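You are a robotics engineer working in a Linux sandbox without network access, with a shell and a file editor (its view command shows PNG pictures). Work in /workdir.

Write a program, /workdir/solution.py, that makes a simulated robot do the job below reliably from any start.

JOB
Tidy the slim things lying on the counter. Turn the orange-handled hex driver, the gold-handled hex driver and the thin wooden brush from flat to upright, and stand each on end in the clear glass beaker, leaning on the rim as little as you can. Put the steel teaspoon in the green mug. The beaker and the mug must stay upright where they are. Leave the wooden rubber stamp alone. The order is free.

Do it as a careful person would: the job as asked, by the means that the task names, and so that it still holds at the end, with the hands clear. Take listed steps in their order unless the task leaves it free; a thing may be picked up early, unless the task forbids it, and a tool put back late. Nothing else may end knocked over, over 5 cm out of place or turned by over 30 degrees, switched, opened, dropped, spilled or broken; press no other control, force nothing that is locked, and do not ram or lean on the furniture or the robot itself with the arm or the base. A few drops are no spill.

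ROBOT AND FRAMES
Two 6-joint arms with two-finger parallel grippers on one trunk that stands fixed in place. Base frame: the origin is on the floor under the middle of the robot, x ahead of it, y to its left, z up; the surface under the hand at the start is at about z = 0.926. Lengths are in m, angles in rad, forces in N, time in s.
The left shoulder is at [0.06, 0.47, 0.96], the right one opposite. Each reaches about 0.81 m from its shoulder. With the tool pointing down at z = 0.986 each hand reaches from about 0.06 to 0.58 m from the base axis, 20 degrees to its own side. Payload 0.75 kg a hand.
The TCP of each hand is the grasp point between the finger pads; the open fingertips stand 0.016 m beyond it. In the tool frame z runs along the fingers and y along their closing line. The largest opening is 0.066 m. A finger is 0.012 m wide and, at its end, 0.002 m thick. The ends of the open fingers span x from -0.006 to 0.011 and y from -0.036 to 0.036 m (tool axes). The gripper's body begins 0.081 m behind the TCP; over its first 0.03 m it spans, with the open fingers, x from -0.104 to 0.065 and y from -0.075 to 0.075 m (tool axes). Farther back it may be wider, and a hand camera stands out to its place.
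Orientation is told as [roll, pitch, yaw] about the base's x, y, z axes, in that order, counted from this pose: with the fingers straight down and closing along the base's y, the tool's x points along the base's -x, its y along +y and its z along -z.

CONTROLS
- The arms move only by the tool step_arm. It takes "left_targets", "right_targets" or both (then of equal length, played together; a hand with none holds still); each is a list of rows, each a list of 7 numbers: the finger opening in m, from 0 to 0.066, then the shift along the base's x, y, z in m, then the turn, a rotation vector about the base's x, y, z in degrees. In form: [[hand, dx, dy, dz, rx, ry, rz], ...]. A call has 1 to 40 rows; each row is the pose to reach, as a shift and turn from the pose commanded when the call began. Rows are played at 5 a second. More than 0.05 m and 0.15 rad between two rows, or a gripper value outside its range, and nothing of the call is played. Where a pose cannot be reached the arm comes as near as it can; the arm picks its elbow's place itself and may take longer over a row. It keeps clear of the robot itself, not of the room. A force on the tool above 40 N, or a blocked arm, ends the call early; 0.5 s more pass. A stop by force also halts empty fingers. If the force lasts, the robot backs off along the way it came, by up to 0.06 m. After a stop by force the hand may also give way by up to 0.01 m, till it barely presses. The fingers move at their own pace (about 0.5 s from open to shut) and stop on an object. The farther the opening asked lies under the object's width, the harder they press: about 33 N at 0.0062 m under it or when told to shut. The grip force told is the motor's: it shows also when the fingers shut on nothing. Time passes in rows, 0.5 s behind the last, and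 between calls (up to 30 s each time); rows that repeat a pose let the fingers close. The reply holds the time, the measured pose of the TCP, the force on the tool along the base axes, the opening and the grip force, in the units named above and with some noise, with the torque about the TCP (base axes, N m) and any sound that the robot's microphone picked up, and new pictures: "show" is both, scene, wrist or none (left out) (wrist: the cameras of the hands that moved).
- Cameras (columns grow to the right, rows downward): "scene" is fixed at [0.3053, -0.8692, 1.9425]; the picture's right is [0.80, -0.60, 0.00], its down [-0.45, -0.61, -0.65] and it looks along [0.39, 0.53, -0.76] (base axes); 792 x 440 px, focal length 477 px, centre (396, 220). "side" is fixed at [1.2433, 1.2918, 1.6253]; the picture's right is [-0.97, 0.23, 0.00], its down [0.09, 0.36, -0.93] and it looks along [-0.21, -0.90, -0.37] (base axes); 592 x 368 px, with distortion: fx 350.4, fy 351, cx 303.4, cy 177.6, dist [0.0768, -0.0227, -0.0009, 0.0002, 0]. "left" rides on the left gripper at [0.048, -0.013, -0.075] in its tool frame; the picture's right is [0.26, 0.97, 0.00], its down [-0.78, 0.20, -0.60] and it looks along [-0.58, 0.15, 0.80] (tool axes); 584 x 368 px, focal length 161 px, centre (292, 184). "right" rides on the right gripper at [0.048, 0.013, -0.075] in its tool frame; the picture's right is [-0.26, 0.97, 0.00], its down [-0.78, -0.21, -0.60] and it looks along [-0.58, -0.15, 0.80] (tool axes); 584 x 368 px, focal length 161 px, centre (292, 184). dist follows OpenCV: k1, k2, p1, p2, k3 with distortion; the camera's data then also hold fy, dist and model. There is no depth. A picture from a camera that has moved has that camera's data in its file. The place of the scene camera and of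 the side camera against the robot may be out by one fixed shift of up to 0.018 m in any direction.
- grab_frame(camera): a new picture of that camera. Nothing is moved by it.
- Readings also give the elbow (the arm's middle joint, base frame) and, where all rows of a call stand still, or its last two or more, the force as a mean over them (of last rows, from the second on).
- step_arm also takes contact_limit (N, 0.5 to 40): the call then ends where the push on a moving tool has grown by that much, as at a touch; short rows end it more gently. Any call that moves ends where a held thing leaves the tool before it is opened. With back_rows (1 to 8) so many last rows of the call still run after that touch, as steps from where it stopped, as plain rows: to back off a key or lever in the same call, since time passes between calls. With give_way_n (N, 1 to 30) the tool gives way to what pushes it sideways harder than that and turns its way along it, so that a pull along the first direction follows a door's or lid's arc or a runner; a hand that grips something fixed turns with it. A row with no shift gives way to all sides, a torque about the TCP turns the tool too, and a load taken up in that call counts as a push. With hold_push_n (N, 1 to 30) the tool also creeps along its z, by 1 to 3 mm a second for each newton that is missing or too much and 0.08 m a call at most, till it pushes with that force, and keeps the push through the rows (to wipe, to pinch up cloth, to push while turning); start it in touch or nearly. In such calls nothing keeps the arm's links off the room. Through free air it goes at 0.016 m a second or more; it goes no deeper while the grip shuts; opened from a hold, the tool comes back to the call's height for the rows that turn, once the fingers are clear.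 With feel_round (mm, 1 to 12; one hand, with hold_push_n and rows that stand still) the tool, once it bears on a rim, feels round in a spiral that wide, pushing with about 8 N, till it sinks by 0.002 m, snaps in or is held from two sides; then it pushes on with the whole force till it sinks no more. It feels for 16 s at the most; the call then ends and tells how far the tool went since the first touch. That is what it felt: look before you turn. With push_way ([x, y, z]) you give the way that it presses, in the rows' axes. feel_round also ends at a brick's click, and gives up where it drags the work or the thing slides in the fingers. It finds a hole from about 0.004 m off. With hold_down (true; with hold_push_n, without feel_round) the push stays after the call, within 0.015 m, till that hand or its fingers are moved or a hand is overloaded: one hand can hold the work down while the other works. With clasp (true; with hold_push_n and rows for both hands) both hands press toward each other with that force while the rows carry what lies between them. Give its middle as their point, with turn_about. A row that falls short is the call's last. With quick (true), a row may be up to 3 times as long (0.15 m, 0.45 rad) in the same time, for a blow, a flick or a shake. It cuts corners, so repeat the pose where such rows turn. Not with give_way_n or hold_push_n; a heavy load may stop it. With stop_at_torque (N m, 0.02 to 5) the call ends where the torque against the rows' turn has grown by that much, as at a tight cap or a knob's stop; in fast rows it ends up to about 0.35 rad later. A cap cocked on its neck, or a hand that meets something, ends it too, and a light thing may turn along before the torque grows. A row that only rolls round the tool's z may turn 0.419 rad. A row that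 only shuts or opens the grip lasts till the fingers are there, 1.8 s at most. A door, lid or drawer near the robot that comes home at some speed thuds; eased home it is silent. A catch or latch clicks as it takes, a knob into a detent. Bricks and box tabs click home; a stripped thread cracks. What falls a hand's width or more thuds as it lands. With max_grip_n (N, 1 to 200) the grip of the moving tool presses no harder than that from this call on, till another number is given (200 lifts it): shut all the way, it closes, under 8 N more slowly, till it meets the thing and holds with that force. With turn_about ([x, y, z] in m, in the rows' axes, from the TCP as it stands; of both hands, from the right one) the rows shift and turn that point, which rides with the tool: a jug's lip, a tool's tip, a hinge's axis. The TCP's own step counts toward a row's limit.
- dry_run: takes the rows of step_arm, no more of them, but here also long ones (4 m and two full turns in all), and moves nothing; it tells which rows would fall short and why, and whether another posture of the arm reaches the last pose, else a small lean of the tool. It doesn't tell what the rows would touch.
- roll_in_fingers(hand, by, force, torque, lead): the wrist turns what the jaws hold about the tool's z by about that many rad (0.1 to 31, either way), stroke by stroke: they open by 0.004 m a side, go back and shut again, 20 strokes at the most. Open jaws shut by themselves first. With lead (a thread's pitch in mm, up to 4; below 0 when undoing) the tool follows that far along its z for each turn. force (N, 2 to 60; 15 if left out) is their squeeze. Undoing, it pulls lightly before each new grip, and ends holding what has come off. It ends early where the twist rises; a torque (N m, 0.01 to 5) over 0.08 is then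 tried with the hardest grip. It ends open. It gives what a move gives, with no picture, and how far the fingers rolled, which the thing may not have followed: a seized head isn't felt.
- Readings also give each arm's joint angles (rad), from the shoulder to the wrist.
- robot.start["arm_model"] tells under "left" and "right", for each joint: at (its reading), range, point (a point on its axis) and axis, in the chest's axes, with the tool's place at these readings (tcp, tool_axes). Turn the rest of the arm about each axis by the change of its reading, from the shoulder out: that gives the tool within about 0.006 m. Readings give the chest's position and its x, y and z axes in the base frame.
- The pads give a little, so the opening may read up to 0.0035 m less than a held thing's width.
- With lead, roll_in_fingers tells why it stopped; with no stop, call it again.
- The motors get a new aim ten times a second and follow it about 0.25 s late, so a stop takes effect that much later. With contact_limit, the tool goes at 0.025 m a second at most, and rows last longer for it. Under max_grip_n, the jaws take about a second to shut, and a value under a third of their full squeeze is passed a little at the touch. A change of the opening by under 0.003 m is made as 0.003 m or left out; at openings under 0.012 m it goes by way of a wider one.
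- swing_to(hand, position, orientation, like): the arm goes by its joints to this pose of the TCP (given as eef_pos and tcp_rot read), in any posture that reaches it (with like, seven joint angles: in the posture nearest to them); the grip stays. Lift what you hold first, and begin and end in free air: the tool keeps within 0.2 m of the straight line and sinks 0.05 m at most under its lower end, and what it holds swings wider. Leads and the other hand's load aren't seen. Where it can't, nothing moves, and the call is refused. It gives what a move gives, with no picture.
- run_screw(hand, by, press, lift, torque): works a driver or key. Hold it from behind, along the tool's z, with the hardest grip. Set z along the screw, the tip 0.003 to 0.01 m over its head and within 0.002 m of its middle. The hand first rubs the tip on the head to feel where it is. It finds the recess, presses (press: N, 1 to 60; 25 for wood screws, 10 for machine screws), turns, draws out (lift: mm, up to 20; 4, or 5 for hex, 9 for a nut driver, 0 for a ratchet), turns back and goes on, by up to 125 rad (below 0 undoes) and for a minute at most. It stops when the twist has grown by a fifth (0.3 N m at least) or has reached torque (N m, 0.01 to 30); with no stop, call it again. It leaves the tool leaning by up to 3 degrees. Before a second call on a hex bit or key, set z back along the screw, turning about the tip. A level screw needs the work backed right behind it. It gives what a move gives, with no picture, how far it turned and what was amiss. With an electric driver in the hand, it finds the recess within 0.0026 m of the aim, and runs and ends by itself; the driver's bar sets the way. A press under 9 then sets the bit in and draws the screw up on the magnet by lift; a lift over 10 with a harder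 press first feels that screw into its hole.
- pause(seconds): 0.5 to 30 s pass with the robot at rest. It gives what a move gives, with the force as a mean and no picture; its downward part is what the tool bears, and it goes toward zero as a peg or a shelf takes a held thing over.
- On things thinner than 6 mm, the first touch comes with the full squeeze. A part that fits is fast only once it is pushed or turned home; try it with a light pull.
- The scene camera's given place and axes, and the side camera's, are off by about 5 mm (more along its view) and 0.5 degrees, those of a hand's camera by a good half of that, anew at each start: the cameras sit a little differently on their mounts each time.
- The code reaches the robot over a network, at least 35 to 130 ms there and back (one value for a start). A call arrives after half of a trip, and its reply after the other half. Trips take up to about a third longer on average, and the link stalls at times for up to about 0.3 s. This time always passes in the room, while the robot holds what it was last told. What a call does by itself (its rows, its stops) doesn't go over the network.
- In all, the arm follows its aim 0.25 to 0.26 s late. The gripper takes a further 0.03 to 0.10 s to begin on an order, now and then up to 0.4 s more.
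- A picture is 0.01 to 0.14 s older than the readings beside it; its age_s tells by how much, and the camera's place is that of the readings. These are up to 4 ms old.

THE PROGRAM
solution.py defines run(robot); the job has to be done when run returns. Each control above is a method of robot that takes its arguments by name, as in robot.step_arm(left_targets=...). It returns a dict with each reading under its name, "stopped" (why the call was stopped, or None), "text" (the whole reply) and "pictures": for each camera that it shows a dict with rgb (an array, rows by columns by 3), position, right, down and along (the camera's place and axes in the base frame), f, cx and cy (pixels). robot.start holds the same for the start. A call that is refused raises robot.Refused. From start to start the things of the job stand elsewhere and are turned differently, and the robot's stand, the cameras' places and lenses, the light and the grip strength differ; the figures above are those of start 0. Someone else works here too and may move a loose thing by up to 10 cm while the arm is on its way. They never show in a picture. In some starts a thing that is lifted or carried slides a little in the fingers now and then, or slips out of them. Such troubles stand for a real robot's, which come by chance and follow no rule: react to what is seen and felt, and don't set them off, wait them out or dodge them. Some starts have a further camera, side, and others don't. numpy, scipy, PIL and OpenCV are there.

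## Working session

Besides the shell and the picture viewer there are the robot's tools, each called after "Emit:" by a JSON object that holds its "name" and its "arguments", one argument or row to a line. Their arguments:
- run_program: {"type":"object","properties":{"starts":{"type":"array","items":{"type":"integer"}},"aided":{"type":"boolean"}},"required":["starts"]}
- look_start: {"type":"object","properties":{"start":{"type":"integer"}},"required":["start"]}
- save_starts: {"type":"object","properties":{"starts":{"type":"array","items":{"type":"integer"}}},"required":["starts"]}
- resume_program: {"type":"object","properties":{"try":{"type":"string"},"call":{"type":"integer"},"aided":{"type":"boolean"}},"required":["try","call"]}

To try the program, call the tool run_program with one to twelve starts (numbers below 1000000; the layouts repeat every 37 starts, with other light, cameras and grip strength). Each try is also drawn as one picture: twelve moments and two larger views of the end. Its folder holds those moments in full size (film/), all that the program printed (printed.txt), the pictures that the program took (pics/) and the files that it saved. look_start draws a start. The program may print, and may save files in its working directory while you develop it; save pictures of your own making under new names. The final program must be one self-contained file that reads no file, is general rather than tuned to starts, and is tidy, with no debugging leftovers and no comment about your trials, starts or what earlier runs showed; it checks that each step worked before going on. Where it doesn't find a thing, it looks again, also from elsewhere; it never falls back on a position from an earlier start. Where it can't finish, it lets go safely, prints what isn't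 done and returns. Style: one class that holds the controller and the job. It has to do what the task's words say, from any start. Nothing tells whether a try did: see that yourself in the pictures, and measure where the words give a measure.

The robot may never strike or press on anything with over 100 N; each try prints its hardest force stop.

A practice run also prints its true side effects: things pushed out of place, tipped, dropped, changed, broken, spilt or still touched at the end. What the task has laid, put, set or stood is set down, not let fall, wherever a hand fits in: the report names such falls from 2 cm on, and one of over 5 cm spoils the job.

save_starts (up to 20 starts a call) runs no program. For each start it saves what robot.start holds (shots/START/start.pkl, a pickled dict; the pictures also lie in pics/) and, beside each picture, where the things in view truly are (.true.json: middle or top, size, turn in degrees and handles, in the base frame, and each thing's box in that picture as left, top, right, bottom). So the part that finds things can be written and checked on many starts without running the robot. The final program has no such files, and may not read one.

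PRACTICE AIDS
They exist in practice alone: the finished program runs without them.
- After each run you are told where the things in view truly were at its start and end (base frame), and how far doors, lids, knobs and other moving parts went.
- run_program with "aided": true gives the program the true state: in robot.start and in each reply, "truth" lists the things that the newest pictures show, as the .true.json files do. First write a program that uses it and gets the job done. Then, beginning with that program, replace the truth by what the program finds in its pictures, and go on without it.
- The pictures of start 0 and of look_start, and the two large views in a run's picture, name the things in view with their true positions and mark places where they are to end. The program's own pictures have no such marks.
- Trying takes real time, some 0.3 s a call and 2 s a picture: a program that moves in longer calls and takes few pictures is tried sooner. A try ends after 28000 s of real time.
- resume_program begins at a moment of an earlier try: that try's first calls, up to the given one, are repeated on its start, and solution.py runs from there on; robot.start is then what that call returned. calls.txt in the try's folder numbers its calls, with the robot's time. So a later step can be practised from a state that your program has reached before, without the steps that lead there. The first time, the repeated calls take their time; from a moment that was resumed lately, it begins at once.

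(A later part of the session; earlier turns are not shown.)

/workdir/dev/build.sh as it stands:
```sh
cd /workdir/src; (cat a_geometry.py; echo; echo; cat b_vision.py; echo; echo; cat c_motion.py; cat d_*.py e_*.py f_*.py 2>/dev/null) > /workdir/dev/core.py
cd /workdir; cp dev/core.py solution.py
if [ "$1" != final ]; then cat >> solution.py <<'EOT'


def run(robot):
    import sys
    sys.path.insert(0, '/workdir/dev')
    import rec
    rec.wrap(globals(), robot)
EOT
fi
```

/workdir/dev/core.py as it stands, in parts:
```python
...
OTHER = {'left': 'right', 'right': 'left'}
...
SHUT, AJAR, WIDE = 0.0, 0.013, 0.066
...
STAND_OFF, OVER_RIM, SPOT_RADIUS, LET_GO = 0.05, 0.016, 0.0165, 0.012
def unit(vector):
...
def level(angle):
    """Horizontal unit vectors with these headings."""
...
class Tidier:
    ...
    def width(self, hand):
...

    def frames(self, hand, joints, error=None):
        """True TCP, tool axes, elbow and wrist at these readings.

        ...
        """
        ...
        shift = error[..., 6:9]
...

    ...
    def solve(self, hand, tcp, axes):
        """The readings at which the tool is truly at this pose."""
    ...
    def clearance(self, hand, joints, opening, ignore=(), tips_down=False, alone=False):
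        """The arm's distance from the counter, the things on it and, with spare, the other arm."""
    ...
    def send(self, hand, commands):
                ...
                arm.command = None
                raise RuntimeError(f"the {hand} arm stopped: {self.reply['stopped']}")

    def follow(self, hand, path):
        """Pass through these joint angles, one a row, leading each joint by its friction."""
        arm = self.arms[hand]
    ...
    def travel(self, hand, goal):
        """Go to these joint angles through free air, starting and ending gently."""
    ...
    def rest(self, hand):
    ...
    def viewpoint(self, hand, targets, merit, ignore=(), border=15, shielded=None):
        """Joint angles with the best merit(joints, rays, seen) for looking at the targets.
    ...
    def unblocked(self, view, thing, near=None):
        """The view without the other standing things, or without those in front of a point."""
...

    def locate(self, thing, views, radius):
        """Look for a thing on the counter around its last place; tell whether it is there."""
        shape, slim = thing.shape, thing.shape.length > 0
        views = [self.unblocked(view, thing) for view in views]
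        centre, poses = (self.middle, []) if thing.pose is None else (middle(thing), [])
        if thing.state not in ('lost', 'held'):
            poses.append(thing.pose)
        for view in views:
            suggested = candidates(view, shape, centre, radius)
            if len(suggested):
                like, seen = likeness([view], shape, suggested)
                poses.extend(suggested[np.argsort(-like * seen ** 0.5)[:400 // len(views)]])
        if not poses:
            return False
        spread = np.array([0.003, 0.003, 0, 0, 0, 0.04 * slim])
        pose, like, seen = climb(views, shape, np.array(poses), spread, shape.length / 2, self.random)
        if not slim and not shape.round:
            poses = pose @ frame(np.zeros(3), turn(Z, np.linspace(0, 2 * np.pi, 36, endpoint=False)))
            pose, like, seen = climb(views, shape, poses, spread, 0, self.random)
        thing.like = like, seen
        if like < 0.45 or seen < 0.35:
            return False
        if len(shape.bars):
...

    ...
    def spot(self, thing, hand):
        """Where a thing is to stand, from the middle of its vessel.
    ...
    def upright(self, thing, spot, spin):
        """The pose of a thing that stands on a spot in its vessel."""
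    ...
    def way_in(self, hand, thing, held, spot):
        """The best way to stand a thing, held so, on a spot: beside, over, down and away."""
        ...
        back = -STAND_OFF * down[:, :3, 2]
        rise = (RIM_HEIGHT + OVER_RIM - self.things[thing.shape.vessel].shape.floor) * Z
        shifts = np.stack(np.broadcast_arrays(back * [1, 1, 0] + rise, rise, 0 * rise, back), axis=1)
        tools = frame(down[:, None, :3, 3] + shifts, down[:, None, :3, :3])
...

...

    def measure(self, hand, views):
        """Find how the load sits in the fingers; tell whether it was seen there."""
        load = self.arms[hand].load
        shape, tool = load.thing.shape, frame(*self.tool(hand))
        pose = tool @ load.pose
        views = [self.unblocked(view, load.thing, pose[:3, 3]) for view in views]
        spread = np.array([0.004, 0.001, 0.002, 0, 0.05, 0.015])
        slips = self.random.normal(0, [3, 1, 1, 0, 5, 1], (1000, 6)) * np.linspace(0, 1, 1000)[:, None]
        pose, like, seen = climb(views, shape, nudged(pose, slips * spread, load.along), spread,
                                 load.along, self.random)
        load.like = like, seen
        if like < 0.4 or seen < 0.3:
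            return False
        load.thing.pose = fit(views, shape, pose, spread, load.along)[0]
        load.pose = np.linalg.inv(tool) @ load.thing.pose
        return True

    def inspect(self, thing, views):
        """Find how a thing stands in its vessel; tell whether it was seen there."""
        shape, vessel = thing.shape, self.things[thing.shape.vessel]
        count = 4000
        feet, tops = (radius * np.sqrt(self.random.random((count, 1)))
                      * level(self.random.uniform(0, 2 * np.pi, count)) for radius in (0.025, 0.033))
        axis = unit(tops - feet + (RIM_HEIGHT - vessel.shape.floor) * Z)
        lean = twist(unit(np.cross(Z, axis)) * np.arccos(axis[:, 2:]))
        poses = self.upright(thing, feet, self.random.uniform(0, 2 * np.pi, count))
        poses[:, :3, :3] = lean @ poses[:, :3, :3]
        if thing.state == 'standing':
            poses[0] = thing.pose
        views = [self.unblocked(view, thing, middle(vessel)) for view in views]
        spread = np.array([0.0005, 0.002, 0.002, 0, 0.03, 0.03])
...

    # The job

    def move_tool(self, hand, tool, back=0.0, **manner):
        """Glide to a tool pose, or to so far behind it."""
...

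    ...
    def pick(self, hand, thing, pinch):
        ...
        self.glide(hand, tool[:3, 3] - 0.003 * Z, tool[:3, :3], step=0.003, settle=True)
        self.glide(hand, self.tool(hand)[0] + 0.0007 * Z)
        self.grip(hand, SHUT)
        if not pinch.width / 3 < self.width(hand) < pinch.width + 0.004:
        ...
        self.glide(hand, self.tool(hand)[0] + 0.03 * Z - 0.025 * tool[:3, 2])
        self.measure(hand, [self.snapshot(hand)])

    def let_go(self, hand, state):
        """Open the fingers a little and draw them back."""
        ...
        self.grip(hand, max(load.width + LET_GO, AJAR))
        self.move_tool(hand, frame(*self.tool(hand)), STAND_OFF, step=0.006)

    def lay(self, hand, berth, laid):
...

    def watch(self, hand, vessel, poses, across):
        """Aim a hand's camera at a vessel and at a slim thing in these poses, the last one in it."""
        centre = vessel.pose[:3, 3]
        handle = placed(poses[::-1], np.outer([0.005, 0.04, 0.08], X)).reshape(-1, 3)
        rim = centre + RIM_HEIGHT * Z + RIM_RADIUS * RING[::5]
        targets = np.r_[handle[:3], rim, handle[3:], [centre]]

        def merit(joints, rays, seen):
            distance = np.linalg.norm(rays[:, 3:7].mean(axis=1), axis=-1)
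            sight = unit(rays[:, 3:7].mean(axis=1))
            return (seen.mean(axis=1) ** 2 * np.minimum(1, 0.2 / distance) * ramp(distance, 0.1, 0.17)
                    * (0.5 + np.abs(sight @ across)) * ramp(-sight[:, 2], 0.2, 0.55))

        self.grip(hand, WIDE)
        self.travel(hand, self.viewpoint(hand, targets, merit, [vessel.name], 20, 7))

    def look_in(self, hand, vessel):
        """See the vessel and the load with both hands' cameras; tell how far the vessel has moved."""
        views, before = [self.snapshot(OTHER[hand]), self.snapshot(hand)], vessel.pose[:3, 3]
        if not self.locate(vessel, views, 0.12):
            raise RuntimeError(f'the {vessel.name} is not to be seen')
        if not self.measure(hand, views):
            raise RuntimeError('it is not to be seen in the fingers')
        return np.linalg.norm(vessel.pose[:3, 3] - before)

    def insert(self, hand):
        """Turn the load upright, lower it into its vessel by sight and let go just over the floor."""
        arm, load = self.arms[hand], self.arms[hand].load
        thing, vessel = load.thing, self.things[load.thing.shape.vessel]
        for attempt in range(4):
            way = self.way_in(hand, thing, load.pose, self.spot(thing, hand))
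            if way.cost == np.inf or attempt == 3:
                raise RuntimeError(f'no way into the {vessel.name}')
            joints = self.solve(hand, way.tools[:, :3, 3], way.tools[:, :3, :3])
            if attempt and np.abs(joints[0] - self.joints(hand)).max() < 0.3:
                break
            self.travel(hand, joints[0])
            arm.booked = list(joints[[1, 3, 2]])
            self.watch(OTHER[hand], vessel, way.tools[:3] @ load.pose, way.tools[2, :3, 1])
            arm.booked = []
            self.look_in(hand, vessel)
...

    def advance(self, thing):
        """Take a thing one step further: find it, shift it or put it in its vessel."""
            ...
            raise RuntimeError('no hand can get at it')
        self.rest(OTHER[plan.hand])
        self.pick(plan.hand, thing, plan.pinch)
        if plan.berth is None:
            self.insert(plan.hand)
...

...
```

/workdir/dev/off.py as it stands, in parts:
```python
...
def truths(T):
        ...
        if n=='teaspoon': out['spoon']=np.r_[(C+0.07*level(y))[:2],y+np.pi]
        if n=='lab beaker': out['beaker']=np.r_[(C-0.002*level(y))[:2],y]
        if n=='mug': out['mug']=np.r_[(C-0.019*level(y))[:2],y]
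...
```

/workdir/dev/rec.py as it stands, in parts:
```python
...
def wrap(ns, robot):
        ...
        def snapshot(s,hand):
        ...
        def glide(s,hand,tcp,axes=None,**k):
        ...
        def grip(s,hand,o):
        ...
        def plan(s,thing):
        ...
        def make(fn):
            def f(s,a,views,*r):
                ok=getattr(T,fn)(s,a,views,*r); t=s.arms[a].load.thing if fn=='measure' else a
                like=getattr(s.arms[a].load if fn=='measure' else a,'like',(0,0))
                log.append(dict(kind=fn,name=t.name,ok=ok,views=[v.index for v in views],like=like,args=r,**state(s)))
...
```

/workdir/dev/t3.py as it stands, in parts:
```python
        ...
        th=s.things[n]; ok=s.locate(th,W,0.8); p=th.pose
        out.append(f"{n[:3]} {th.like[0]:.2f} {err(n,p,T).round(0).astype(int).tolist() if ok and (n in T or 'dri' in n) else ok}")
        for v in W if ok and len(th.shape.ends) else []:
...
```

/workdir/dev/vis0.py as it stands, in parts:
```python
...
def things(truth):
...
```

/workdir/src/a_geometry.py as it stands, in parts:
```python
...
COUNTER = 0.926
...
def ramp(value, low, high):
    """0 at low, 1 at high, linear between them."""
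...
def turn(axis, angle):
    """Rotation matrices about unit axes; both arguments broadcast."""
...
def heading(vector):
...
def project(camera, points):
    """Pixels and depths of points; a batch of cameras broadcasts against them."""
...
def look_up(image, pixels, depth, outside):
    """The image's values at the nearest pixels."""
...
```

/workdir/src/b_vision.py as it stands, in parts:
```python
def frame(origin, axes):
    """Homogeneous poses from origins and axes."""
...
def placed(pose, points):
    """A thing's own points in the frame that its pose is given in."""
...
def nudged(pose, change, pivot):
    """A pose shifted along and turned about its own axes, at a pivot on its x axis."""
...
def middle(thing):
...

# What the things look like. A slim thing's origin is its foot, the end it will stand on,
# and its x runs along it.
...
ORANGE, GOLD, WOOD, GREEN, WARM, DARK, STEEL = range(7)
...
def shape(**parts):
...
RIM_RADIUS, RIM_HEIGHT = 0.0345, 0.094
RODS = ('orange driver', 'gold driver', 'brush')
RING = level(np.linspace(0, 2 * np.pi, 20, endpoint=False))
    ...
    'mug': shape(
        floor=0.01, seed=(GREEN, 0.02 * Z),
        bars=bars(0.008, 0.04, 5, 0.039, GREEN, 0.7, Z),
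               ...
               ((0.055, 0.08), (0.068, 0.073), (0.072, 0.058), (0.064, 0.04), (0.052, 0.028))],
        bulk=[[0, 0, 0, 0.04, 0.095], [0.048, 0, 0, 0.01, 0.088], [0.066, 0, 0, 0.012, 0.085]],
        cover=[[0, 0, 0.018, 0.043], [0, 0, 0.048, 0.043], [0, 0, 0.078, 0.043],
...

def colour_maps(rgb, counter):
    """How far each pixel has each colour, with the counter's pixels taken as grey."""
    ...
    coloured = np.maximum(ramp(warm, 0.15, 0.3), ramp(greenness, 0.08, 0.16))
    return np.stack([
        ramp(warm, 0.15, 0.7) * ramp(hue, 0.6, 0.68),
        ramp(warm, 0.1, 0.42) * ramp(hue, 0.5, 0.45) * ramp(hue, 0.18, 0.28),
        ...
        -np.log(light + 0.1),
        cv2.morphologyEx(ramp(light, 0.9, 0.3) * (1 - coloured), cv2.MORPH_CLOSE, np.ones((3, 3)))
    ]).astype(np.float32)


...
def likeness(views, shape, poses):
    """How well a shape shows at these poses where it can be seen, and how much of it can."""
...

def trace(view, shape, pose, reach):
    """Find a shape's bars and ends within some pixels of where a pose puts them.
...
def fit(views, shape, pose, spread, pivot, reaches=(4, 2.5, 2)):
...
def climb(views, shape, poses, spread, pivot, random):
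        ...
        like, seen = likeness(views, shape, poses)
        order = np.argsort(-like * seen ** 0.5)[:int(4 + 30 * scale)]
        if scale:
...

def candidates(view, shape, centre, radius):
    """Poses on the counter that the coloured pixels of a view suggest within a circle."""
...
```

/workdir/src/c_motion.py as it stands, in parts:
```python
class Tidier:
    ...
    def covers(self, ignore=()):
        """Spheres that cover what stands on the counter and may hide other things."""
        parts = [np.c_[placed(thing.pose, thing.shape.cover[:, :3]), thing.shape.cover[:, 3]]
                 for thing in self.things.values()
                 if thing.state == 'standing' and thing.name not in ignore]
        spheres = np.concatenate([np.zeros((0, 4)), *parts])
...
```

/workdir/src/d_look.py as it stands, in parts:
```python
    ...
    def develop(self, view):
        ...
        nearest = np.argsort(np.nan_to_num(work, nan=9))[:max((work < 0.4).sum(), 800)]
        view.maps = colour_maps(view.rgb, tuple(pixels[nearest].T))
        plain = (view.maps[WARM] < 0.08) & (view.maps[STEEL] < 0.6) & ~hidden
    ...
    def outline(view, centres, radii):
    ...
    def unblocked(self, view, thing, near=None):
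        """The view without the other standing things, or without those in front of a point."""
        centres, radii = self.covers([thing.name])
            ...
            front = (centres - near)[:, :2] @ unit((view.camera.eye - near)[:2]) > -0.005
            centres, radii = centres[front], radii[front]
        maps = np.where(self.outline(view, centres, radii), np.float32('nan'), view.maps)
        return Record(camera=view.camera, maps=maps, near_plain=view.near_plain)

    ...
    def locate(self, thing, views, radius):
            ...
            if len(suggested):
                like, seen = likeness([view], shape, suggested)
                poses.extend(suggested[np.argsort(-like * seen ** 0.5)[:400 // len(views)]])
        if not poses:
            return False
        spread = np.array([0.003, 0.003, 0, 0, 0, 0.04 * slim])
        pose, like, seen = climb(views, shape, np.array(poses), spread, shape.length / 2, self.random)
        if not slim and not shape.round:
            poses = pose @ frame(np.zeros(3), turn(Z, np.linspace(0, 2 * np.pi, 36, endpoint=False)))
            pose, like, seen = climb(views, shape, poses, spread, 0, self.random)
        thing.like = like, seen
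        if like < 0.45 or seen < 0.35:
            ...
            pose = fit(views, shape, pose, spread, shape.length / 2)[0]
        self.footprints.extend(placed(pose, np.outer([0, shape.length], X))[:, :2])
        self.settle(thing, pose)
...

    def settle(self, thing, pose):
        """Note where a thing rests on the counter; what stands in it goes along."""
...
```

View /workdir/dev/a.png

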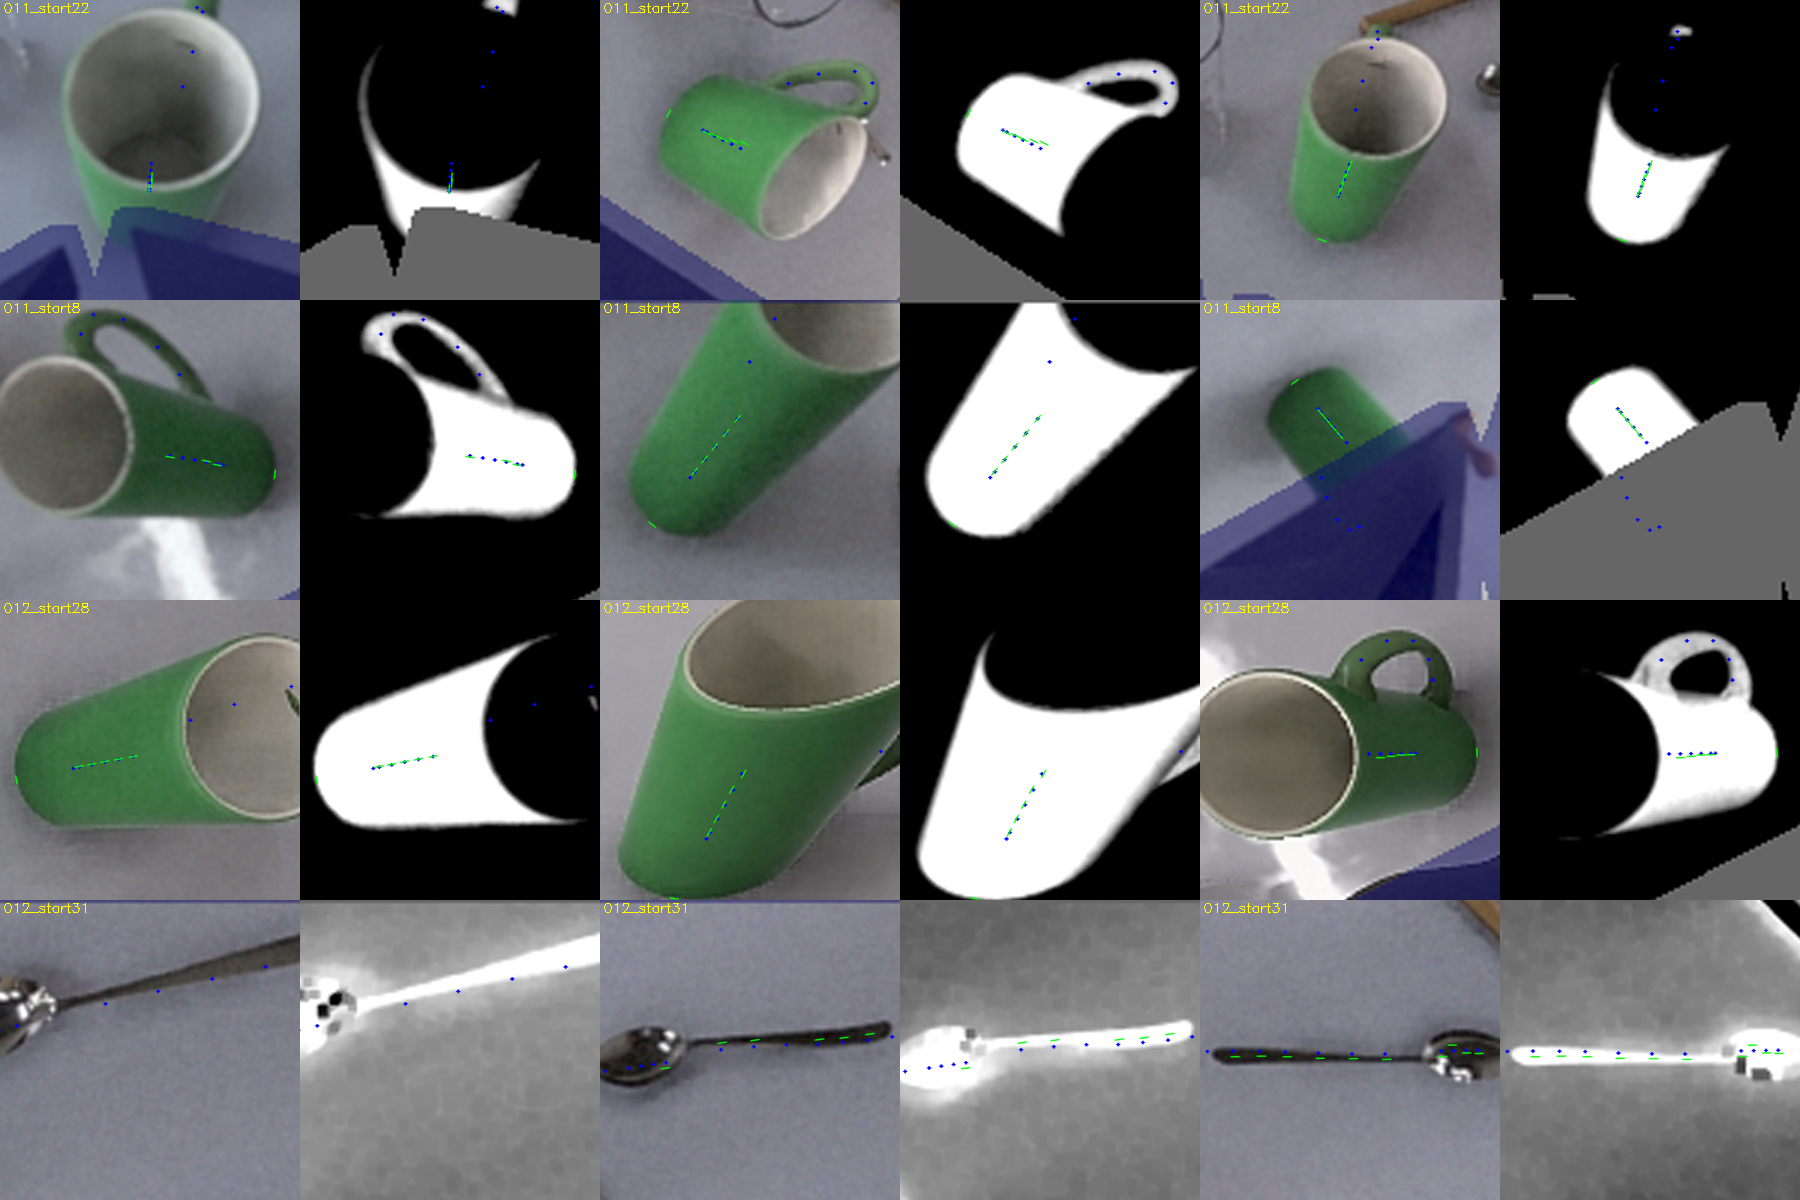

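```bash
cd /workdir; export OMP_NUM_THREADS=1; python - <<'EOF'
def sub(f,a,b,n=1):
    s=open(f).read(); assert a in s,(f,a); open(f,'w').write(s.replace(a,b) if n==0 else s.replace(a,b,n))
A,B,C,D,E,F=['src/'+x for x in('a_geometry.py','b_vision.py','c_motion.py','d_look.py','e_plan.py','f_job.py')]
s=open(B).read()
i,j=s.index("        floor=0.01, seed=(GREEN"),s.index("        bulk=[[0, 0, 0, 0.04, 0.095]")
s=s[:i]+'''        round=True, floor=0.01, seed=(GREEN, 0.02 * Z),
        bars=bars(0.01, 0.035, 4, 0.039, GREEN, 0.7, Z),
        ends=[[0, 0, z, *out, radius * np.cos(angle), radius * np.sin(angle), GREEN, 0.7]
              for z, out, radius in ((0.004, -Z, 0.038), (0.093, Z, -0.039))
              for angle in (-0.6, 0, 0.6)],
'''+s[j:]
open(B,'w').write(s)
sub(B,"RODS = (","MUG_HANDLE = np.array([[55, 0, 80], [68, 0, 73], [72, 0, 58], [64, 0, 40], [52, 0, 28]]) / 1000\nRODS = (")
sub(B,"def colour_maps(rgb, counter):","def colour_maps(rgb, counter, hidden):")
sub(B,"    return np.stack([\n        ramp(warm, 0.15, 0.7)","""    plain = ((light > 0.4) & (light < 1.4) & (coloured < 0.3) & ~hidden).astype(np.float32)
    around = ((cv2.blur(light * plain, (71, 71)) + 0.01) / (cv2.blur(plain, (71, 71)) + 0.01))
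    steel = (ramp(light / around, 0.9, 0.35) * (1 - coloured)).astype(np.float32)
    return np.stack([
        ramp(warm, 0.15, 0.7)""")
sub(B,"cv2.morphologyEx(ramp(light, 0.9, 0.3) * (1 - coloured), cv2.MORPH_CLOSE, np.ones((3, 3)))\n    ]).astype(np.float32)","cv2.morphologyEx(steel, cv2.MORPH_CLOSE, np.ones((3, 3)))]).astype(np.float32)")
sub(B,"def trace(view",'''def evidence(like, seen):
    return like * np.sqrt(seen / (seen + 1.5))


def trace(view''')
sub(B,"np.argsort(-like * seen ** 0.5)","np.argsort(-evidence(like, seen))")
sub(D,"tuple(pixels[nearest].T))","tuple(pixels[nearest].T), hidden)")
sub(D,'''                like, seen = likeness([view], shape, suggested)
                poses.extend(suggested[np.argsort(-like * seen ** 0.5)[:400 // len(views)]])''','''                order = np.argsort(-evidence(*likeness([view], shape, suggested)))
                poses.extend(suggested[order[:400 // len(views)]])''')
sub(D,'''        spread = np.array([0.003, 0.003, 0, 0, 0, 0.04 * slim])
''','''        spread = np.array([0.003, 0.003, 0, 0, 0, 0.04 if slim else 0.3 * (not shape.round)])
''')
sub(D,'''        if not slim and not shape.round:
            poses = pose @ frame(np.zeros(3), turn(Z, np.linspace(0, 2 * np.pi, 36, endpoint=False)))
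            pose, like, seen = climb(views, shape, poses, spread, 0, self.random)
''','')
sub(D,"        self.footprints.extend(","        if thing.name == 'mug':\n            pose = self.with_handle(thing, pose[:3, 3], views)\n        self.footprints.extend(")
sub(D,"    def settle(self",'''    def with_handle(self, mug, place, views):
        """The mug's pose at this place, turned to where green shows beside its body."""
        angles = np.linspace(0, 2 * np.pi, 48, endpoint=False)
        poses = frame(place, turn(Z, angles + (0 if mug.pose is None else heading(mug.pose[:3, 0]))))
        score = 1.0 * (angles == 0)
        for view in views:
            body = self.outline(view, place + mug.shape.cover[:3, :3], [0.046] * 3)
            green = np.where(body, np.nan, view.maps[GREEN]) - 0.3
            score += np.nansum(look_up(green, *project(view.camera, placed(poses, MUG_HANDLE)),
                                       np.nan), axis=1)
        return poses[np.argmax(score)]

    def settle(self''')
sub(C,'''        """Spheres that cover what stands on the counter and may hide other things."""''','''        """Spheres that cover what is on the counter and may hide other things."""''')
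sub(C,"if thing.state == 'standing' and thing.name not in ignore]","if thing.state in ('lying', 'standing') and thing.name not in ignore]")
sub(D,'''"""The view without the other standing things, or without those in front of a point."""''','''"""The view without the other things, or without those that stand in front of a point."""''')
sub(D,"            centres, radii = centres[front], radii[front]\n","            front &= centres[:, 2] > COUNTER + 0.01\n            centres, radii = centres[front], radii[front]\n")
EOF
sh dev/build.sh; python dev/t3.py cal
```

```text
Traceback (most recent call last):
  File "/workdir/dev/t3.py", line 21, in <module>
    th=s.things[n]; ok=s.locate(th,W,0.8); p=th.pose
                       ~~~~~~~~^^^^^^^^^^
  File "/workdir/dev/core.py", line 982, in locate
    pose = self.with_handle(thing, pose[:3, 3], views)
  File "/workdir/dev/core.py", line 993, in with_handle
    body = self.outline(view, place + mug.shape.cover[:3, :3], [0.046] * 3)
  File "/workdir/dev/core.py", line 853, in outline
    mask = np.zeros(view.rgb.shape[:2], np.uint8)
                    ^^^^^^^^
AttributeError: 'types.SimpleNamespace' object has no attribute 'rgb'
```

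```bash
cd /workdir; export OMP_NUM_THREADS=1; cat > dev/ed.py <<'EOF'
def sub(f,a,b,n=1):
    s=open(f).read(); assert a in s,(f,a); open(f,'w').write(s.replace(a,b) if n==0 else s.replace(a,b,n))
def cut(f,a,b,new):
    s=open(f).read(); i=s.index(a); j=s.index(b,i) if b else len(s); open(f,'w').write(s[:i]+new+s[j:])
A,B,C,D,E,F=['/workdir/src/'+x for x in('a_geometry.py','b_vision.py','c_motion.py','d_look.py','e_plan.py','f_job.py')]
EOF
PYTHONPATH=dev python - <<'EOF'
from ed import *
sub(D,"return Record(camera=view.camera, maps=maps, near_plain=view.near_plain)","return Record(**{**vars(view), 'maps': maps})")
EOF
sh dev/build.sh; python dev/t3.py cal
```

```text
0 15s mug 0.79 [-5,3,3] bea 0.89 [-7,6,0] ora 0.93 [-8,2,0] gol 0.96 [-8,1,0] bru 1.00 [-6,2,0] sta 0.96 [-1,3,-1] spo 1.00 [-3,1,0]
22 12s mug 0.85 [6,3,2] bea 0.91 [6,-1,0] ora 0.86 [4,0,0] gol 0.95 [2,1,-1] bru 0.99 [4,-1,0] sta 0.96 [3,-1,0] spo 0.93 [4,3,0]
8 14s mug 0.99 [1,3,-3] bea 0.85 [-7,2,0] ora 0.87 [-3,0,0] gol 0.89 [-2,4,0] bru 0.99 [-2,5,1] sta 0.96 [-2,1,-6] spo 0.82 [-1,0,2]
1 16s mug 0.72 [6,-1,1] bea 0.89 [9,-3,0] ora 0.88 [5,-2,0] gol 0.87 [5,-2,0] bru 1.00 [0,-5,0] sta 0.96 [1,-6,-3] spo 0.94 [2,-5,0]
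10 13s mug 0.81 [0,1,4] bea 0.78 [3,1,0] ora 0.85 [0,-2,0] gol 0.84 [2,1,0] bru 0.93 [2,-4,-1] sta 0.92 [2,-3,-2] spo 0.92 [0,-4,0]
11 13s mug 0.67 [-8,3,0] bea 0.83 [-13,3,0] ora 0.77 [-10,4,0] gol 0.80 [-11,4,0] bru 0.89 [-7,8,0] sta 0.87 [-6,2,1] spo 0.85 [-6,1,-1]
14 14s mug 0.77 [0,1,3] bea 0.92 [-4,4,0] ora 0.86 [0,-1,0] gol 0.96 [-2,0,0] bru 1.00 [-4,-1,-1] sta 0.98 [-1,-2,-1] spo 0.98 [-1,-2,0]
18 14s mug 0.99 [2,3,-1] bea 0.87 [0,5,0] ora 0.93 [-1,2,0] gol 0.96 [-1,2,1] bru 1.00 [2,1,0] sta 0.93 [-1,0,-5] spo 0.93 [1,1,0]
20 16s mug 0.86 [-2,-5,0] bea 0.88 [4,-4,0] ora 0.84 [3,-5,-1] gol 0.90 [0,-5,-1] bru 0.98 [-2,-2,0] sta 0.97 [-4,-8,2] spo 0.93 [-4,-5,-1]
26 15s mug 1.00 [-1,3,2] bea 0.93 [-3,6,0] ora 0.90 [-4,1,0] gol 0.89 [-1,1,0] bru 0.99 [1,0,0] sta 0.99 [-5,-1,-2] spo 0.98 [-2,2,0]
28 14s mug 1.00 [-4,-11,-1] bea 0.91 [-4,-14,0] ora 0.93 [-3,-11,0] gol 0.96 [-1,-11,0] bru 0.99 [0,-7,-1] sta 0.93 [-6,-15,1] spo 0.95 [-6,-10,-2]
3 14s mug 0.85 [-2,-5,1] bea 0.87 [-6,-7,0] ora 0.92 [-3,-2,0] gol 0.90 [-1,-3,-1] bru 0.98 [-7,-4,0] sta 0.90 [1,-4,12] spo 0.99 [-4,-4,0]
31 22s mug 0.76 [7,7,1] bea 0.85 [5,9,0] ora 0.85 [7,4,0] gol 0.89 [3,7,1] bru 1.00 [10,5,0] sta 0.92 [5,3,-3] spo 0.98 [8,5,-1]
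33 16s mug 0.84 [-2,1,-3] bea 0.92 [0,0,0] ora 0.97 [-4,0,0] gol 0.78 [-2,-2,0] bru 1.00 [-3,0,-1] sta 0.96 [-9,-2,1] spo 0.94 [-6,-1,0]
5 14s mug 0.93 [-6,-3,1] bea 0.84 [-6,1,0] ora 0.90 [-7,-4,0] gol 0.92 [-4,-1,-1] bru 1.00 [-9,-4,0] sta 0.88 [-6,-2,2] spo 0.94 [-5,-5,-1]
('brush', 0.0) 134 [-1.2 -0.5  0.3]
('brush', 0.114) 135 [-0.1  0.8  2.5]
('driver', 0.0) 523 [-0.5  0.3  1.2]
('driver', 0.087) 542 [-0.9 -0.2  0.4]
('driver', 0.163) 185 [-0.5 -0.   0.3]
('mug', 0.004) 382 [-1.1 -0.4  0.7]
('mug', 0.093) 349 [1.4 2.4 3.8]
('spoon', 0.0) 130 [-0.   1.3  3.2]
('spoon', 0.14) 131 [-1.7 -0.8 -0.2]
```

```bash
cd /workdir; export OMP_NUM_THREADS=1; PYTHONPATH=dev python - <<'EOF'
from ed import *
sub('dev/off.py',"(C-0.002*level(y))","(C+0.002*level(y))")
sub(B,"(0.093, Z, -0.039)","(0.095, Z, -0.039)")
sub(B,"def candidates(view",'''def identify(views, shape, expected, others, spread, pivot, random):
    """Fit a shape from an expected pose, if any, unless it shows clearly better from another one.

    Gives the pose, or None if the shape is not seen well enough, and its likeness.
    """
    starts = [] if expected is None else [expected]
    if len(others):
        starts.append(climb(views, shape, np.array(others), spread, pivot, random)[0])
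    if not starts:
        return None, 0
    poses = np.array([fit(views, shape, start, spread, pivot, (5, 3, 2))[0]
                      if len(shape.bars) else start for start in starts])
    like, seen = likeness(views, shape, poses)
    best = np.argmax(evidence(like, seen) * [1.1, 1][:len(poses)])
    identify.last = like[best], seen[best], best
    return poses[best] if like[best] > 0.45 and seen[best] > 0.3 else None, like[best]


def candidates(view''')
cut(D,"    def locate(self","    def with_handle",'''    def locate(self, thing, views, radius):
        """Look for a thing on the counter around its last place; tell whether it is there."""
        shape, slim = thing.shape, thing.shape.length > 0
        views = [self.unblocked(view, thing) for view in views]
        centre = self.middle if thing.pose is None else middle(thing)
        expected, others = None if thing.state == 'lost' else thing.pose, []
        for view in views:
            poses = candidates(view, shape, centre, radius)
            if len(poses):
                order = np.argsort(-evidence(*likeness([view], shape, poses)))
                others.extend(poses[order[:400 // len(views)]])
        spread = np.array([0.003, 0.003, 0, 0, 0, 0.04 if slim else 0.3 * (not shape.round)])
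        pose = identify(views, shape, expected, others, spread, shape.length / 2, self.random)[0]
        if pose is None:
            return False
        if thing.name == 'mug':
            pose = self.with_handle(thing, pose[:3, 3], views)
        self.footprints.extend(placed(pose, np.outer([0, shape.length], X))[:, :2])
        self.settle(thing, pose)
        return True

''')
sub(C,'''                raise RuntimeError(f"the {hand} arm stopped: {self.reply['stopped']}")
''','''                raise RuntimeError(f"the {hand} arm stopped: {self.reply['stopped']}")
            if self.has_slipped(hand):
                raise RuntimeError('it has slipped out of the fingers')
''')
sub(C,"    def frames(self",'''    def has_slipped(self, hand):
        load = self.arms[hand].load
        return bool(load) and self.width(hand) < 0.4 * load.width

    def frames(self''')
sub(E,"np.broadcast_arrays(back * [1, 1, 0] + rise, rise, 0 * rise, back)","np.broadcast_arrays(aside + rise, rise, 0 * rise, back)")
sub(E,"        rise = (RIM_HEIGHT","        aside = 0.07 * unit(back * [1, 1, 0])\n        rise = (RIM_HEIGHT")
cut(F,"    def measure(self","    # The job",'''    def measure(self, hand, views):
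        """Find how the load sits in the fingers; tell whether it was seen there."""
        load, tool = self.arms[hand].load, frame(*self.tool(hand))
        expected = tool @ load.pose
        views = [self.unblocked(view, load.thing, expected[:3, 3]) for view in views]
        spread = np.array([0.004, 0.001, 0.002, 0, 0.05, 0.015])
        slides = self.random.normal(0, [3, 1, 1, 0, 5, 1], (1500, 6)) * np.linspace(0, 1, 1500)[:, None]
        pose = identify(views, load.thing.shape, expected, nudged(expected, slides * spread, load.along),
                        spread, load.along, self.random)[0]
        if pose is not None:
            load.thing.pose, load.pose = pose, np.linalg.inv(tool) @ pose
        return pose is not None

    def inspect(self, thing, views):
        """Find how a thing stands in its vessel; tell whether it was seen there."""
        shape, vessel = thing.shape, self.things[thing.shape.vessel]
        count = 4000
        feet, tops = (radius * np.sqrt(self.random.random((count, 1)))
                      * level(self.random.uniform(0, 2 * np.pi, count)) for radius in (0.025, 0.033))
        axis = unit(tops - feet + (RIM_HEIGHT - vessel.shape.floor) * Z)
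        poses = self.upright(thing, feet, self.random.uniform(0, 2 * np.pi, count))
        poses[:, :3, :3] = turn(unit(np.cross(Z, axis)), np.arccos(axis[:, 2])) @ poses[:, :3, :3]
        views = [self.unblocked(view, thing, middle(vessel)) for view in views]
        pose = identify(views, shape, thing.pose if thing.state == 'standing' else None, poses,
                        np.array([0.0005, 0.002, 0.002, 0, 0.03, 0.03]), shape.length / 3, self.random)[0]
        if pose is not None:
            thing.pose, thing.state = pose, 'standing'
        return pose is not None

''')
sub(F,'''        self.glide(hand, self.tool(hand)[0] + 0.0007 * Z)
''','')
sub(F,'''        self.measure(hand, [self.snapshot(hand)])
''','')
cut(F,"    def watch(self","    def advance(self",'''    def watch(self, hand, vessel, poses, across):
        """Aim a hand's camera at a vessel and at a slim thing in these poses, the last one in it."""
        centre = vessel.pose[:3, 3]
        rods = placed(poses[::-1], np.outer([0.005, 0.04, 0.08, 0.15], X)).reshape(-1, 3)
        targets = np.r_[centre + RIM_HEIGHT * Z + RIM_RADIUS * RING[::5], rods]

        def merit(joints, rays, seen):
            sight = rays[:, :4].mean(axis=1)
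            distance, sight = np.linalg.norm(sight, axis=-1), unit(sight)
            return (seen.mean(axis=1) ** 3 * np.minimum(1, 0.22 / distance) * ramp(distance, 0.12, 0.2)
                    * (0.5 + np.abs(sight @ across)) * ramp(-sight[:, 2], 0.25, 0.6))

        self.travel(hand, self.viewpoint(hand, targets, merit, [vessel.name], 25, 7))

    def look_in(self, hand, vessel):
        """See the vessel and the load with both hands' cameras."""
        views = [self.snapshot(OTHER[hand]), self.snapshot(hand)]
        if not self.locate(vessel, views, 0.12):
            vessel.state = 'lost'
            raise RuntimeError(f'the {vessel.name} is not where it was')
        if not self.measure(hand, views):
            raise RuntimeError('it is not to be seen in the fingers')

    def insert(self, hand):
        """Turn the load upright beside its vessel, take it in and let it stand."""
        arm, load = self.arms[hand], self.arms[hand].load
        thing, vessel = load.thing, self.things[load.thing.shape.vessel]
        for attempt in range(4):
            way = self.way_in(hand, thing, load.pose, self.spot(thing, hand))
            if way.cost == np.inf or attempt == 3:
                raise RuntimeError(f'no way into the {vessel.name}')
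            joints = self.solve(hand, way.tools[:, :3, 3], way.tools[:, :3, :3])
            offset = way.tools[0, :3, 3] - self.tool(hand)[0]
            if attempt and np.abs(joints[0] - self.joints(hand)).max() < 0.4 and offset @ offset < 0.001:
                break
            self.travel(hand, joints[0])
            arm.booked = list(joints[[1, 3, 2]])
            self.watch(OTHER[hand], vessel, way.tools[:3] @ load.pose, way.tools[2, :3, 1])
            arm.booked = []
            self.look_in(hand, vessel)
        self.set_down(hand, way, [RIM_HEIGHT + OVER_RIM - vessel.shape.floor, 0.05, 0.009])

    def set_down(self, hand, way, heights):
        """Line the load up over its spot at each height, by sight, then stand it there and let go."""
        load = self.arms[hand].load
        thing, vessel = load.thing, self.things[load.thing.shape.vessel]
        heights, stage = [*heights, -0.001], 0
        for look in range(16):
            tool = self.upright(thing, way.spot + heights[stage] * Z, way.spin) @ np.linalg.inv(load.pose)
            if self.clearance(hand, self.solve(hand, tool[:3, 3], tool[:3, :3]), load.width) < -0.001:
                raise RuntimeError('it has slid too far in the fingers')
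            self.move_tool(hand, tool, step=0.006, settle=True)
            self.look_in(hand, vessel)
            miss = thing.pose[:3, 3] - self.upright(thing, way.spot, way.spin)[:3, 3]
            slack = (1 + 0.05 * look) * (1 if thing.name in RODS else 2.5)
            off = max(np.linalg.norm(miss[:2]) / 0.0025, lean(thing) / 0.03) / slack
            print('   h', heights[stage], (miss * 1000).round(1), np.degrees(thing.pose[:2, 0]).round(1), np.round(identify.last, 2))
            if heights[stage] > 0:
                stage += off < 1
            elif off > 1.4:
                stage -= 1
            elif miss[2] < 0.0015 * slack:
                break
        else:
            raise RuntimeError('it does not come to stand')
        self.let_go(hand, 'standing')
        seen = self.inspect(thing, [self.snapshot(OTHER[hand]), self.snapshot(hand)])
        print('  stands', seen, (thing.pose[:3, 3] - vessel.pose[:3, 3]).round(4), np.degrees(thing.pose[:2, 0]).round(1), np.round(identify.last, 2))

''')
sub(F,"        self.move_tool(hand, frame(*self.tool(hand)), STAND_OFF, step=0.006)\n","        self.move_tool(hand, frame(*self.tool(hand)), STAND_OFF, step=0.006)\n")
sub(F,"        self.rest(OTHER[plan.hand])\n","        self.rest(OTHER[plan.hand])\n        self.grip(OTHER[plan.hand], WIDE)\n")
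sub(B,"# What the things look like.",'''def lean(thing):
    return np.arccos(np.clip(thing.pose[2, 0], -1, 1))


# What the things look like.''')
sub('dev/rec.py',"like=getattr(s.arms[a].load if fn=='measure' else a,'like',(0,0))","like=getattr(ns['identify'],'last',(0,0,0)); ns['identify'].last=(0,0,0)")
sub('dev/rec.py',"ns['identify'].last=(0,0,0)","pass")
sub('dev/t3.py',"th.like[0]","identify.last[0]")
EOF
sh dev/build.sh; python dev/t3.py 0 8 20 11 | head -4
```

```text
0 8s mug 0.80 [-5,3,3] bea 0.89 [-6,2,0] ora 0.93 [-8,2,0] gol 0.96 [-8,1,0] bru 0.99 [-6,2,0] sta 0.96 [0,3,0] spo 1.00 [-3,1,0]
8 5s mug 0.98 [0,3,-3] bea 0.83 [-3,1,0] ora 0.87 [-3,0,0] gol 0.88 [-2,4,0] bru 0.98 [-2,5,1] sta 0.96 [-3,1,-6] spo 0.80 [-1,0,2]
11 8s mug 0.67 [-8,3,0] bea 0.83 [-9,3,0] ora 0.77 [-10,4,0] gol 0.80 [-11,4,0] bru 0.88 [-7,8,0] sta 0.87 [-6,3,3] spo 0.82 [-6,1,-1]
20 8s mug 0.85 [-2,-5,0] bea 0.85 [0,-4,0] ora 0.83 [3,-5,-1] gol 0.90 [0,-5,-1] bru 0.98 [-2,-2,0] sta 0.97 [-3,-8,2] spo 0.88 [-4,-5,-1]Exception ignored on flushing sys.stdout:
BrokenPipeError: [Errno 32] Broken pipe
```

Emit:
{"name": "run_program", "arguments": {
  "starts": [0,6],
  "aided": true
}}

```text
start 0: the program ran to its end; ended at 157 s after 54 calls; force stops 0; side effects: none; picture: runs/014_start0/film.png
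truly, at the start (base frame, m): hex driver middle [0.569, 0.173, 0.934], turned 116.0 degrees; lab beaker middle [0.531, 0.065, 0.973], turned 107.0 degrees; phone stand middle [1.922, -0.459, 0.936], turned 171.0 degrees; hex driver middle [0.559, 0.346, 0.934], turned 87.0 degrees; lacquer brush middle [0.488, -0.171, 0.931], turned -165.0 degrees; teaspoon middle [0.476, -0.318, 0.933], turned -44.0 degrees; mug middle [0.447, -0.069, 0.973], turned 177.0 degrees
truly, at the end (base frame, m): hex driver middle [0.566, 0.173, 0.934], turned 117.0 degrees; lab beaker middle [0.531, 0.065, 0.973], turned 107.0 degrees; phone stand middle [1.922, -0.459, 0.936], turned 171.0 degrees; hex driver middle [0.559, 0.346, 0.934], turned 87.0 degrees; lacquer brush middle [0.488, -0.171, 0.931], turned -165.0 degrees; teaspoon middle [0.476, -0.318, 0.933], turned -44.0 degrees; mug middle [0.447, -0.069, 0.973], turned 177.0 degrees; rubber stamp middle [0.7, 0.005, 0.965], turned -180.0 degrees
orange driver: the left arm stopped: stopped in row 5 (left hand): the held thing left the tool; the commanded pose is now the measured one
Traceback (most recent call last):
  File "solution.py", line 1471, in work
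    self.advance(thing)
    ~~~~~~~~~~~~^^^^^^^
  File "solution.py", line 1448, in advance
    self.pick(plan.hand, thing, plan.pinch)
    ~~~~~~~~~^^^^^^^^^^^^^^^^^^^^^^^^^^^^^^
  File "solution.py", line 1344, in pick
    self.glide(hand, self.tool(hand)[0] + 0.03 * Z - 0.025 * tool[:3, 2])
    ~~~~~~~~~~^^^^^^^^^^^^^^^^^^^^^^^^^^^^^^^^^^^^^^^^^^^^^^^^^^^^^^^^^^^
  File "/workdir/dev/rec.py", line 23, in glide
    T.glide(s,hand,tcp,axes,**k); p,R=s.tool(hand)
    ~~~~~~~^^^^^^^^^^^^^^^^^^^^^
  File "solution.py", line 775, in glide
    self.follow(hand, path)
    ~~~~~~~~~~~^^^^^^^^^^^^
  File "solution.py", line 751, in follow
    self.send(hand, commands[1:] + commands[-1:])
    ~~~~~~~~~^^^^^^^^^^^^^^^^^^^^^^^^^^^^^^^^^^^^
  File "solution.py", line 729, in send
    raise RuntimeError(f"the {hand} arm stopped: {self.reply['stopped']}")
RuntimeError: the left arm stopped: stopped in row 5 (left hand): the held thing left the tool; the commanded pose is now the measured one

During handling of the above exception, another exception occurred:

Traceback (most recent call last):
  File "/workdir/dev/rec.py", line 46, in wrap
    try: s.work()
         ~~~~~~^^
  File "solution.py", line 1474, in work
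    self.recover()
    ~~~~~~~~~~~~^^
  File "solution.py", line 1458, in recover
    raise SystemError('holding')
SystemError: holding

start 6: the program ran to its end; ended at 240 s after 110 calls; force stops 1, the hardest at 40 N; side effects: used driver is still touched; picture: runs/014_start6/film.png
truly, at the start (base frame, m): hex driver middle [0.58, 0.165, 0.934], turned 138.0 degrees; lab beaker middle [0.549, -0.005, 0.973], turned -99.0 degrees; phone stand middle [1.846, -0.341, 0.936], turned 135.0 degrees; hex driver middle [0.562, 0.324, 0.934], turned -148.0 degrees; lacquer brush middle [0.538, -0.176, 0.931], turned -169.0 degrees; teaspoon middle [0.584, -0.33, 0.933], turned -152.0 degrees; mug middle [0.673, -0.09, 0.973], turned -7.0 degrees
truly, at the end (base frame, m): hex driver middle [0.565, -0.012, 1.012], turned -123.0 degrees; lab beaker middle [0.549, -0.005, 0.973], turned -99.0 degrees; phone stand middle [1.846, -0.341, 0.936], turned 135.0 degrees; hex driver middle [0.559, 0.308, 0.99], turned -149.0 degrees; lacquer brush middle [0.538, -0.176, 0.931], turned -169.0 degrees; teaspoon middle [0.584, -0.33, 0.933], turned -152.0 degrees; mug middle [0.673, -0.09, 0.973], turned -7.0 degrees; rubber stamp middle [0.747, 0.0, 0.965], turned -180.0 degrees
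   h 0.106 [  1.6  -1.9 104.2] [-0.3  0.6] [0.96 1.24 0.  ]
   h 0.05 [-2.3 -0.  48.7] [ 0.8 -0.2] [0.8  1.04 0.  ]
   h 0.009 [-0.5  0.7  3.8] [-0.  -0.4] [0.74 1.01 0.  ]
   h -0.001 [-0.4 -0.6  1. ] [0.3 0.1] [0.75 1.01 0.  ]
  stands True [ 0.0157 -0.0055  0.0051] [0.3 0.2] [0.79 1.18 0.  ]
gold driver: it has been moved
gold driver: it has been moved
gold driver: the left arm stopped: stopped in row 4 (left hand): the force on the tool passed its limit at 40 N (the readings are from after the stop); the commanded pose is now the measured one
Traceback (most recent call last):
  File "solution.py", line 1471, in work
    self.advance(thing)
    ~~~~~~~~~~~~^^^^^^^
  File "solution.py", line 1450, in advance
    self.insert(plan.hand)
    ~~~~~~~~~~~^^^^^^^^^^^
  File "solution.py", line 1404, in insert
    self.travel(hand, joints[0])
    ~~~~~~~~~~~^^^^^^^^^^^^^^^^^
  File "solution.py", line 764, in travel
    self.follow(hand, np.stack([np.interp(stations, along, column) for column in joints.T], 1))
    ~~~~~~~~~~~^^^^^^^^^^^^^^^^^^^^^^^^^^^^^^^^^^^^^^^^^^^^^^^^^^^^^^^^^^^^^^^^^^^^^^^^^^^^^^^^
  File "solution.py", line 751, in follow
    self.send(hand, commands[1:] + commands[-1:])
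    ~~~~~~~~~^^^^^^^^^^^^^^^^^^^^^^^^^^^^^^^^^^^^
  File "solution.py", line 729, in send
    raise RuntimeError(f"the {hand} arm stopped: {self.reply['stopped']}")
RuntimeError: the left arm stopped: stopped in row 4 (left hand): the force on the tool passed its limit at 40 N (the readings are from after the stop); the commanded pose is now the measured one

During handling of the above exception, another exception occurred:

Traceback (most recent call last):
  File "/workdir/dev/rec.py", line 46, in wrap
    try: s.work()
         ~~~~~~^^
  File "solution.py", line 1474, in work
    self.recover()
    ~~~~~~~~~~~~^^
  File "solution.py", line 1458, in recover
    raise SystemError('holding')
SystemError: holding
```

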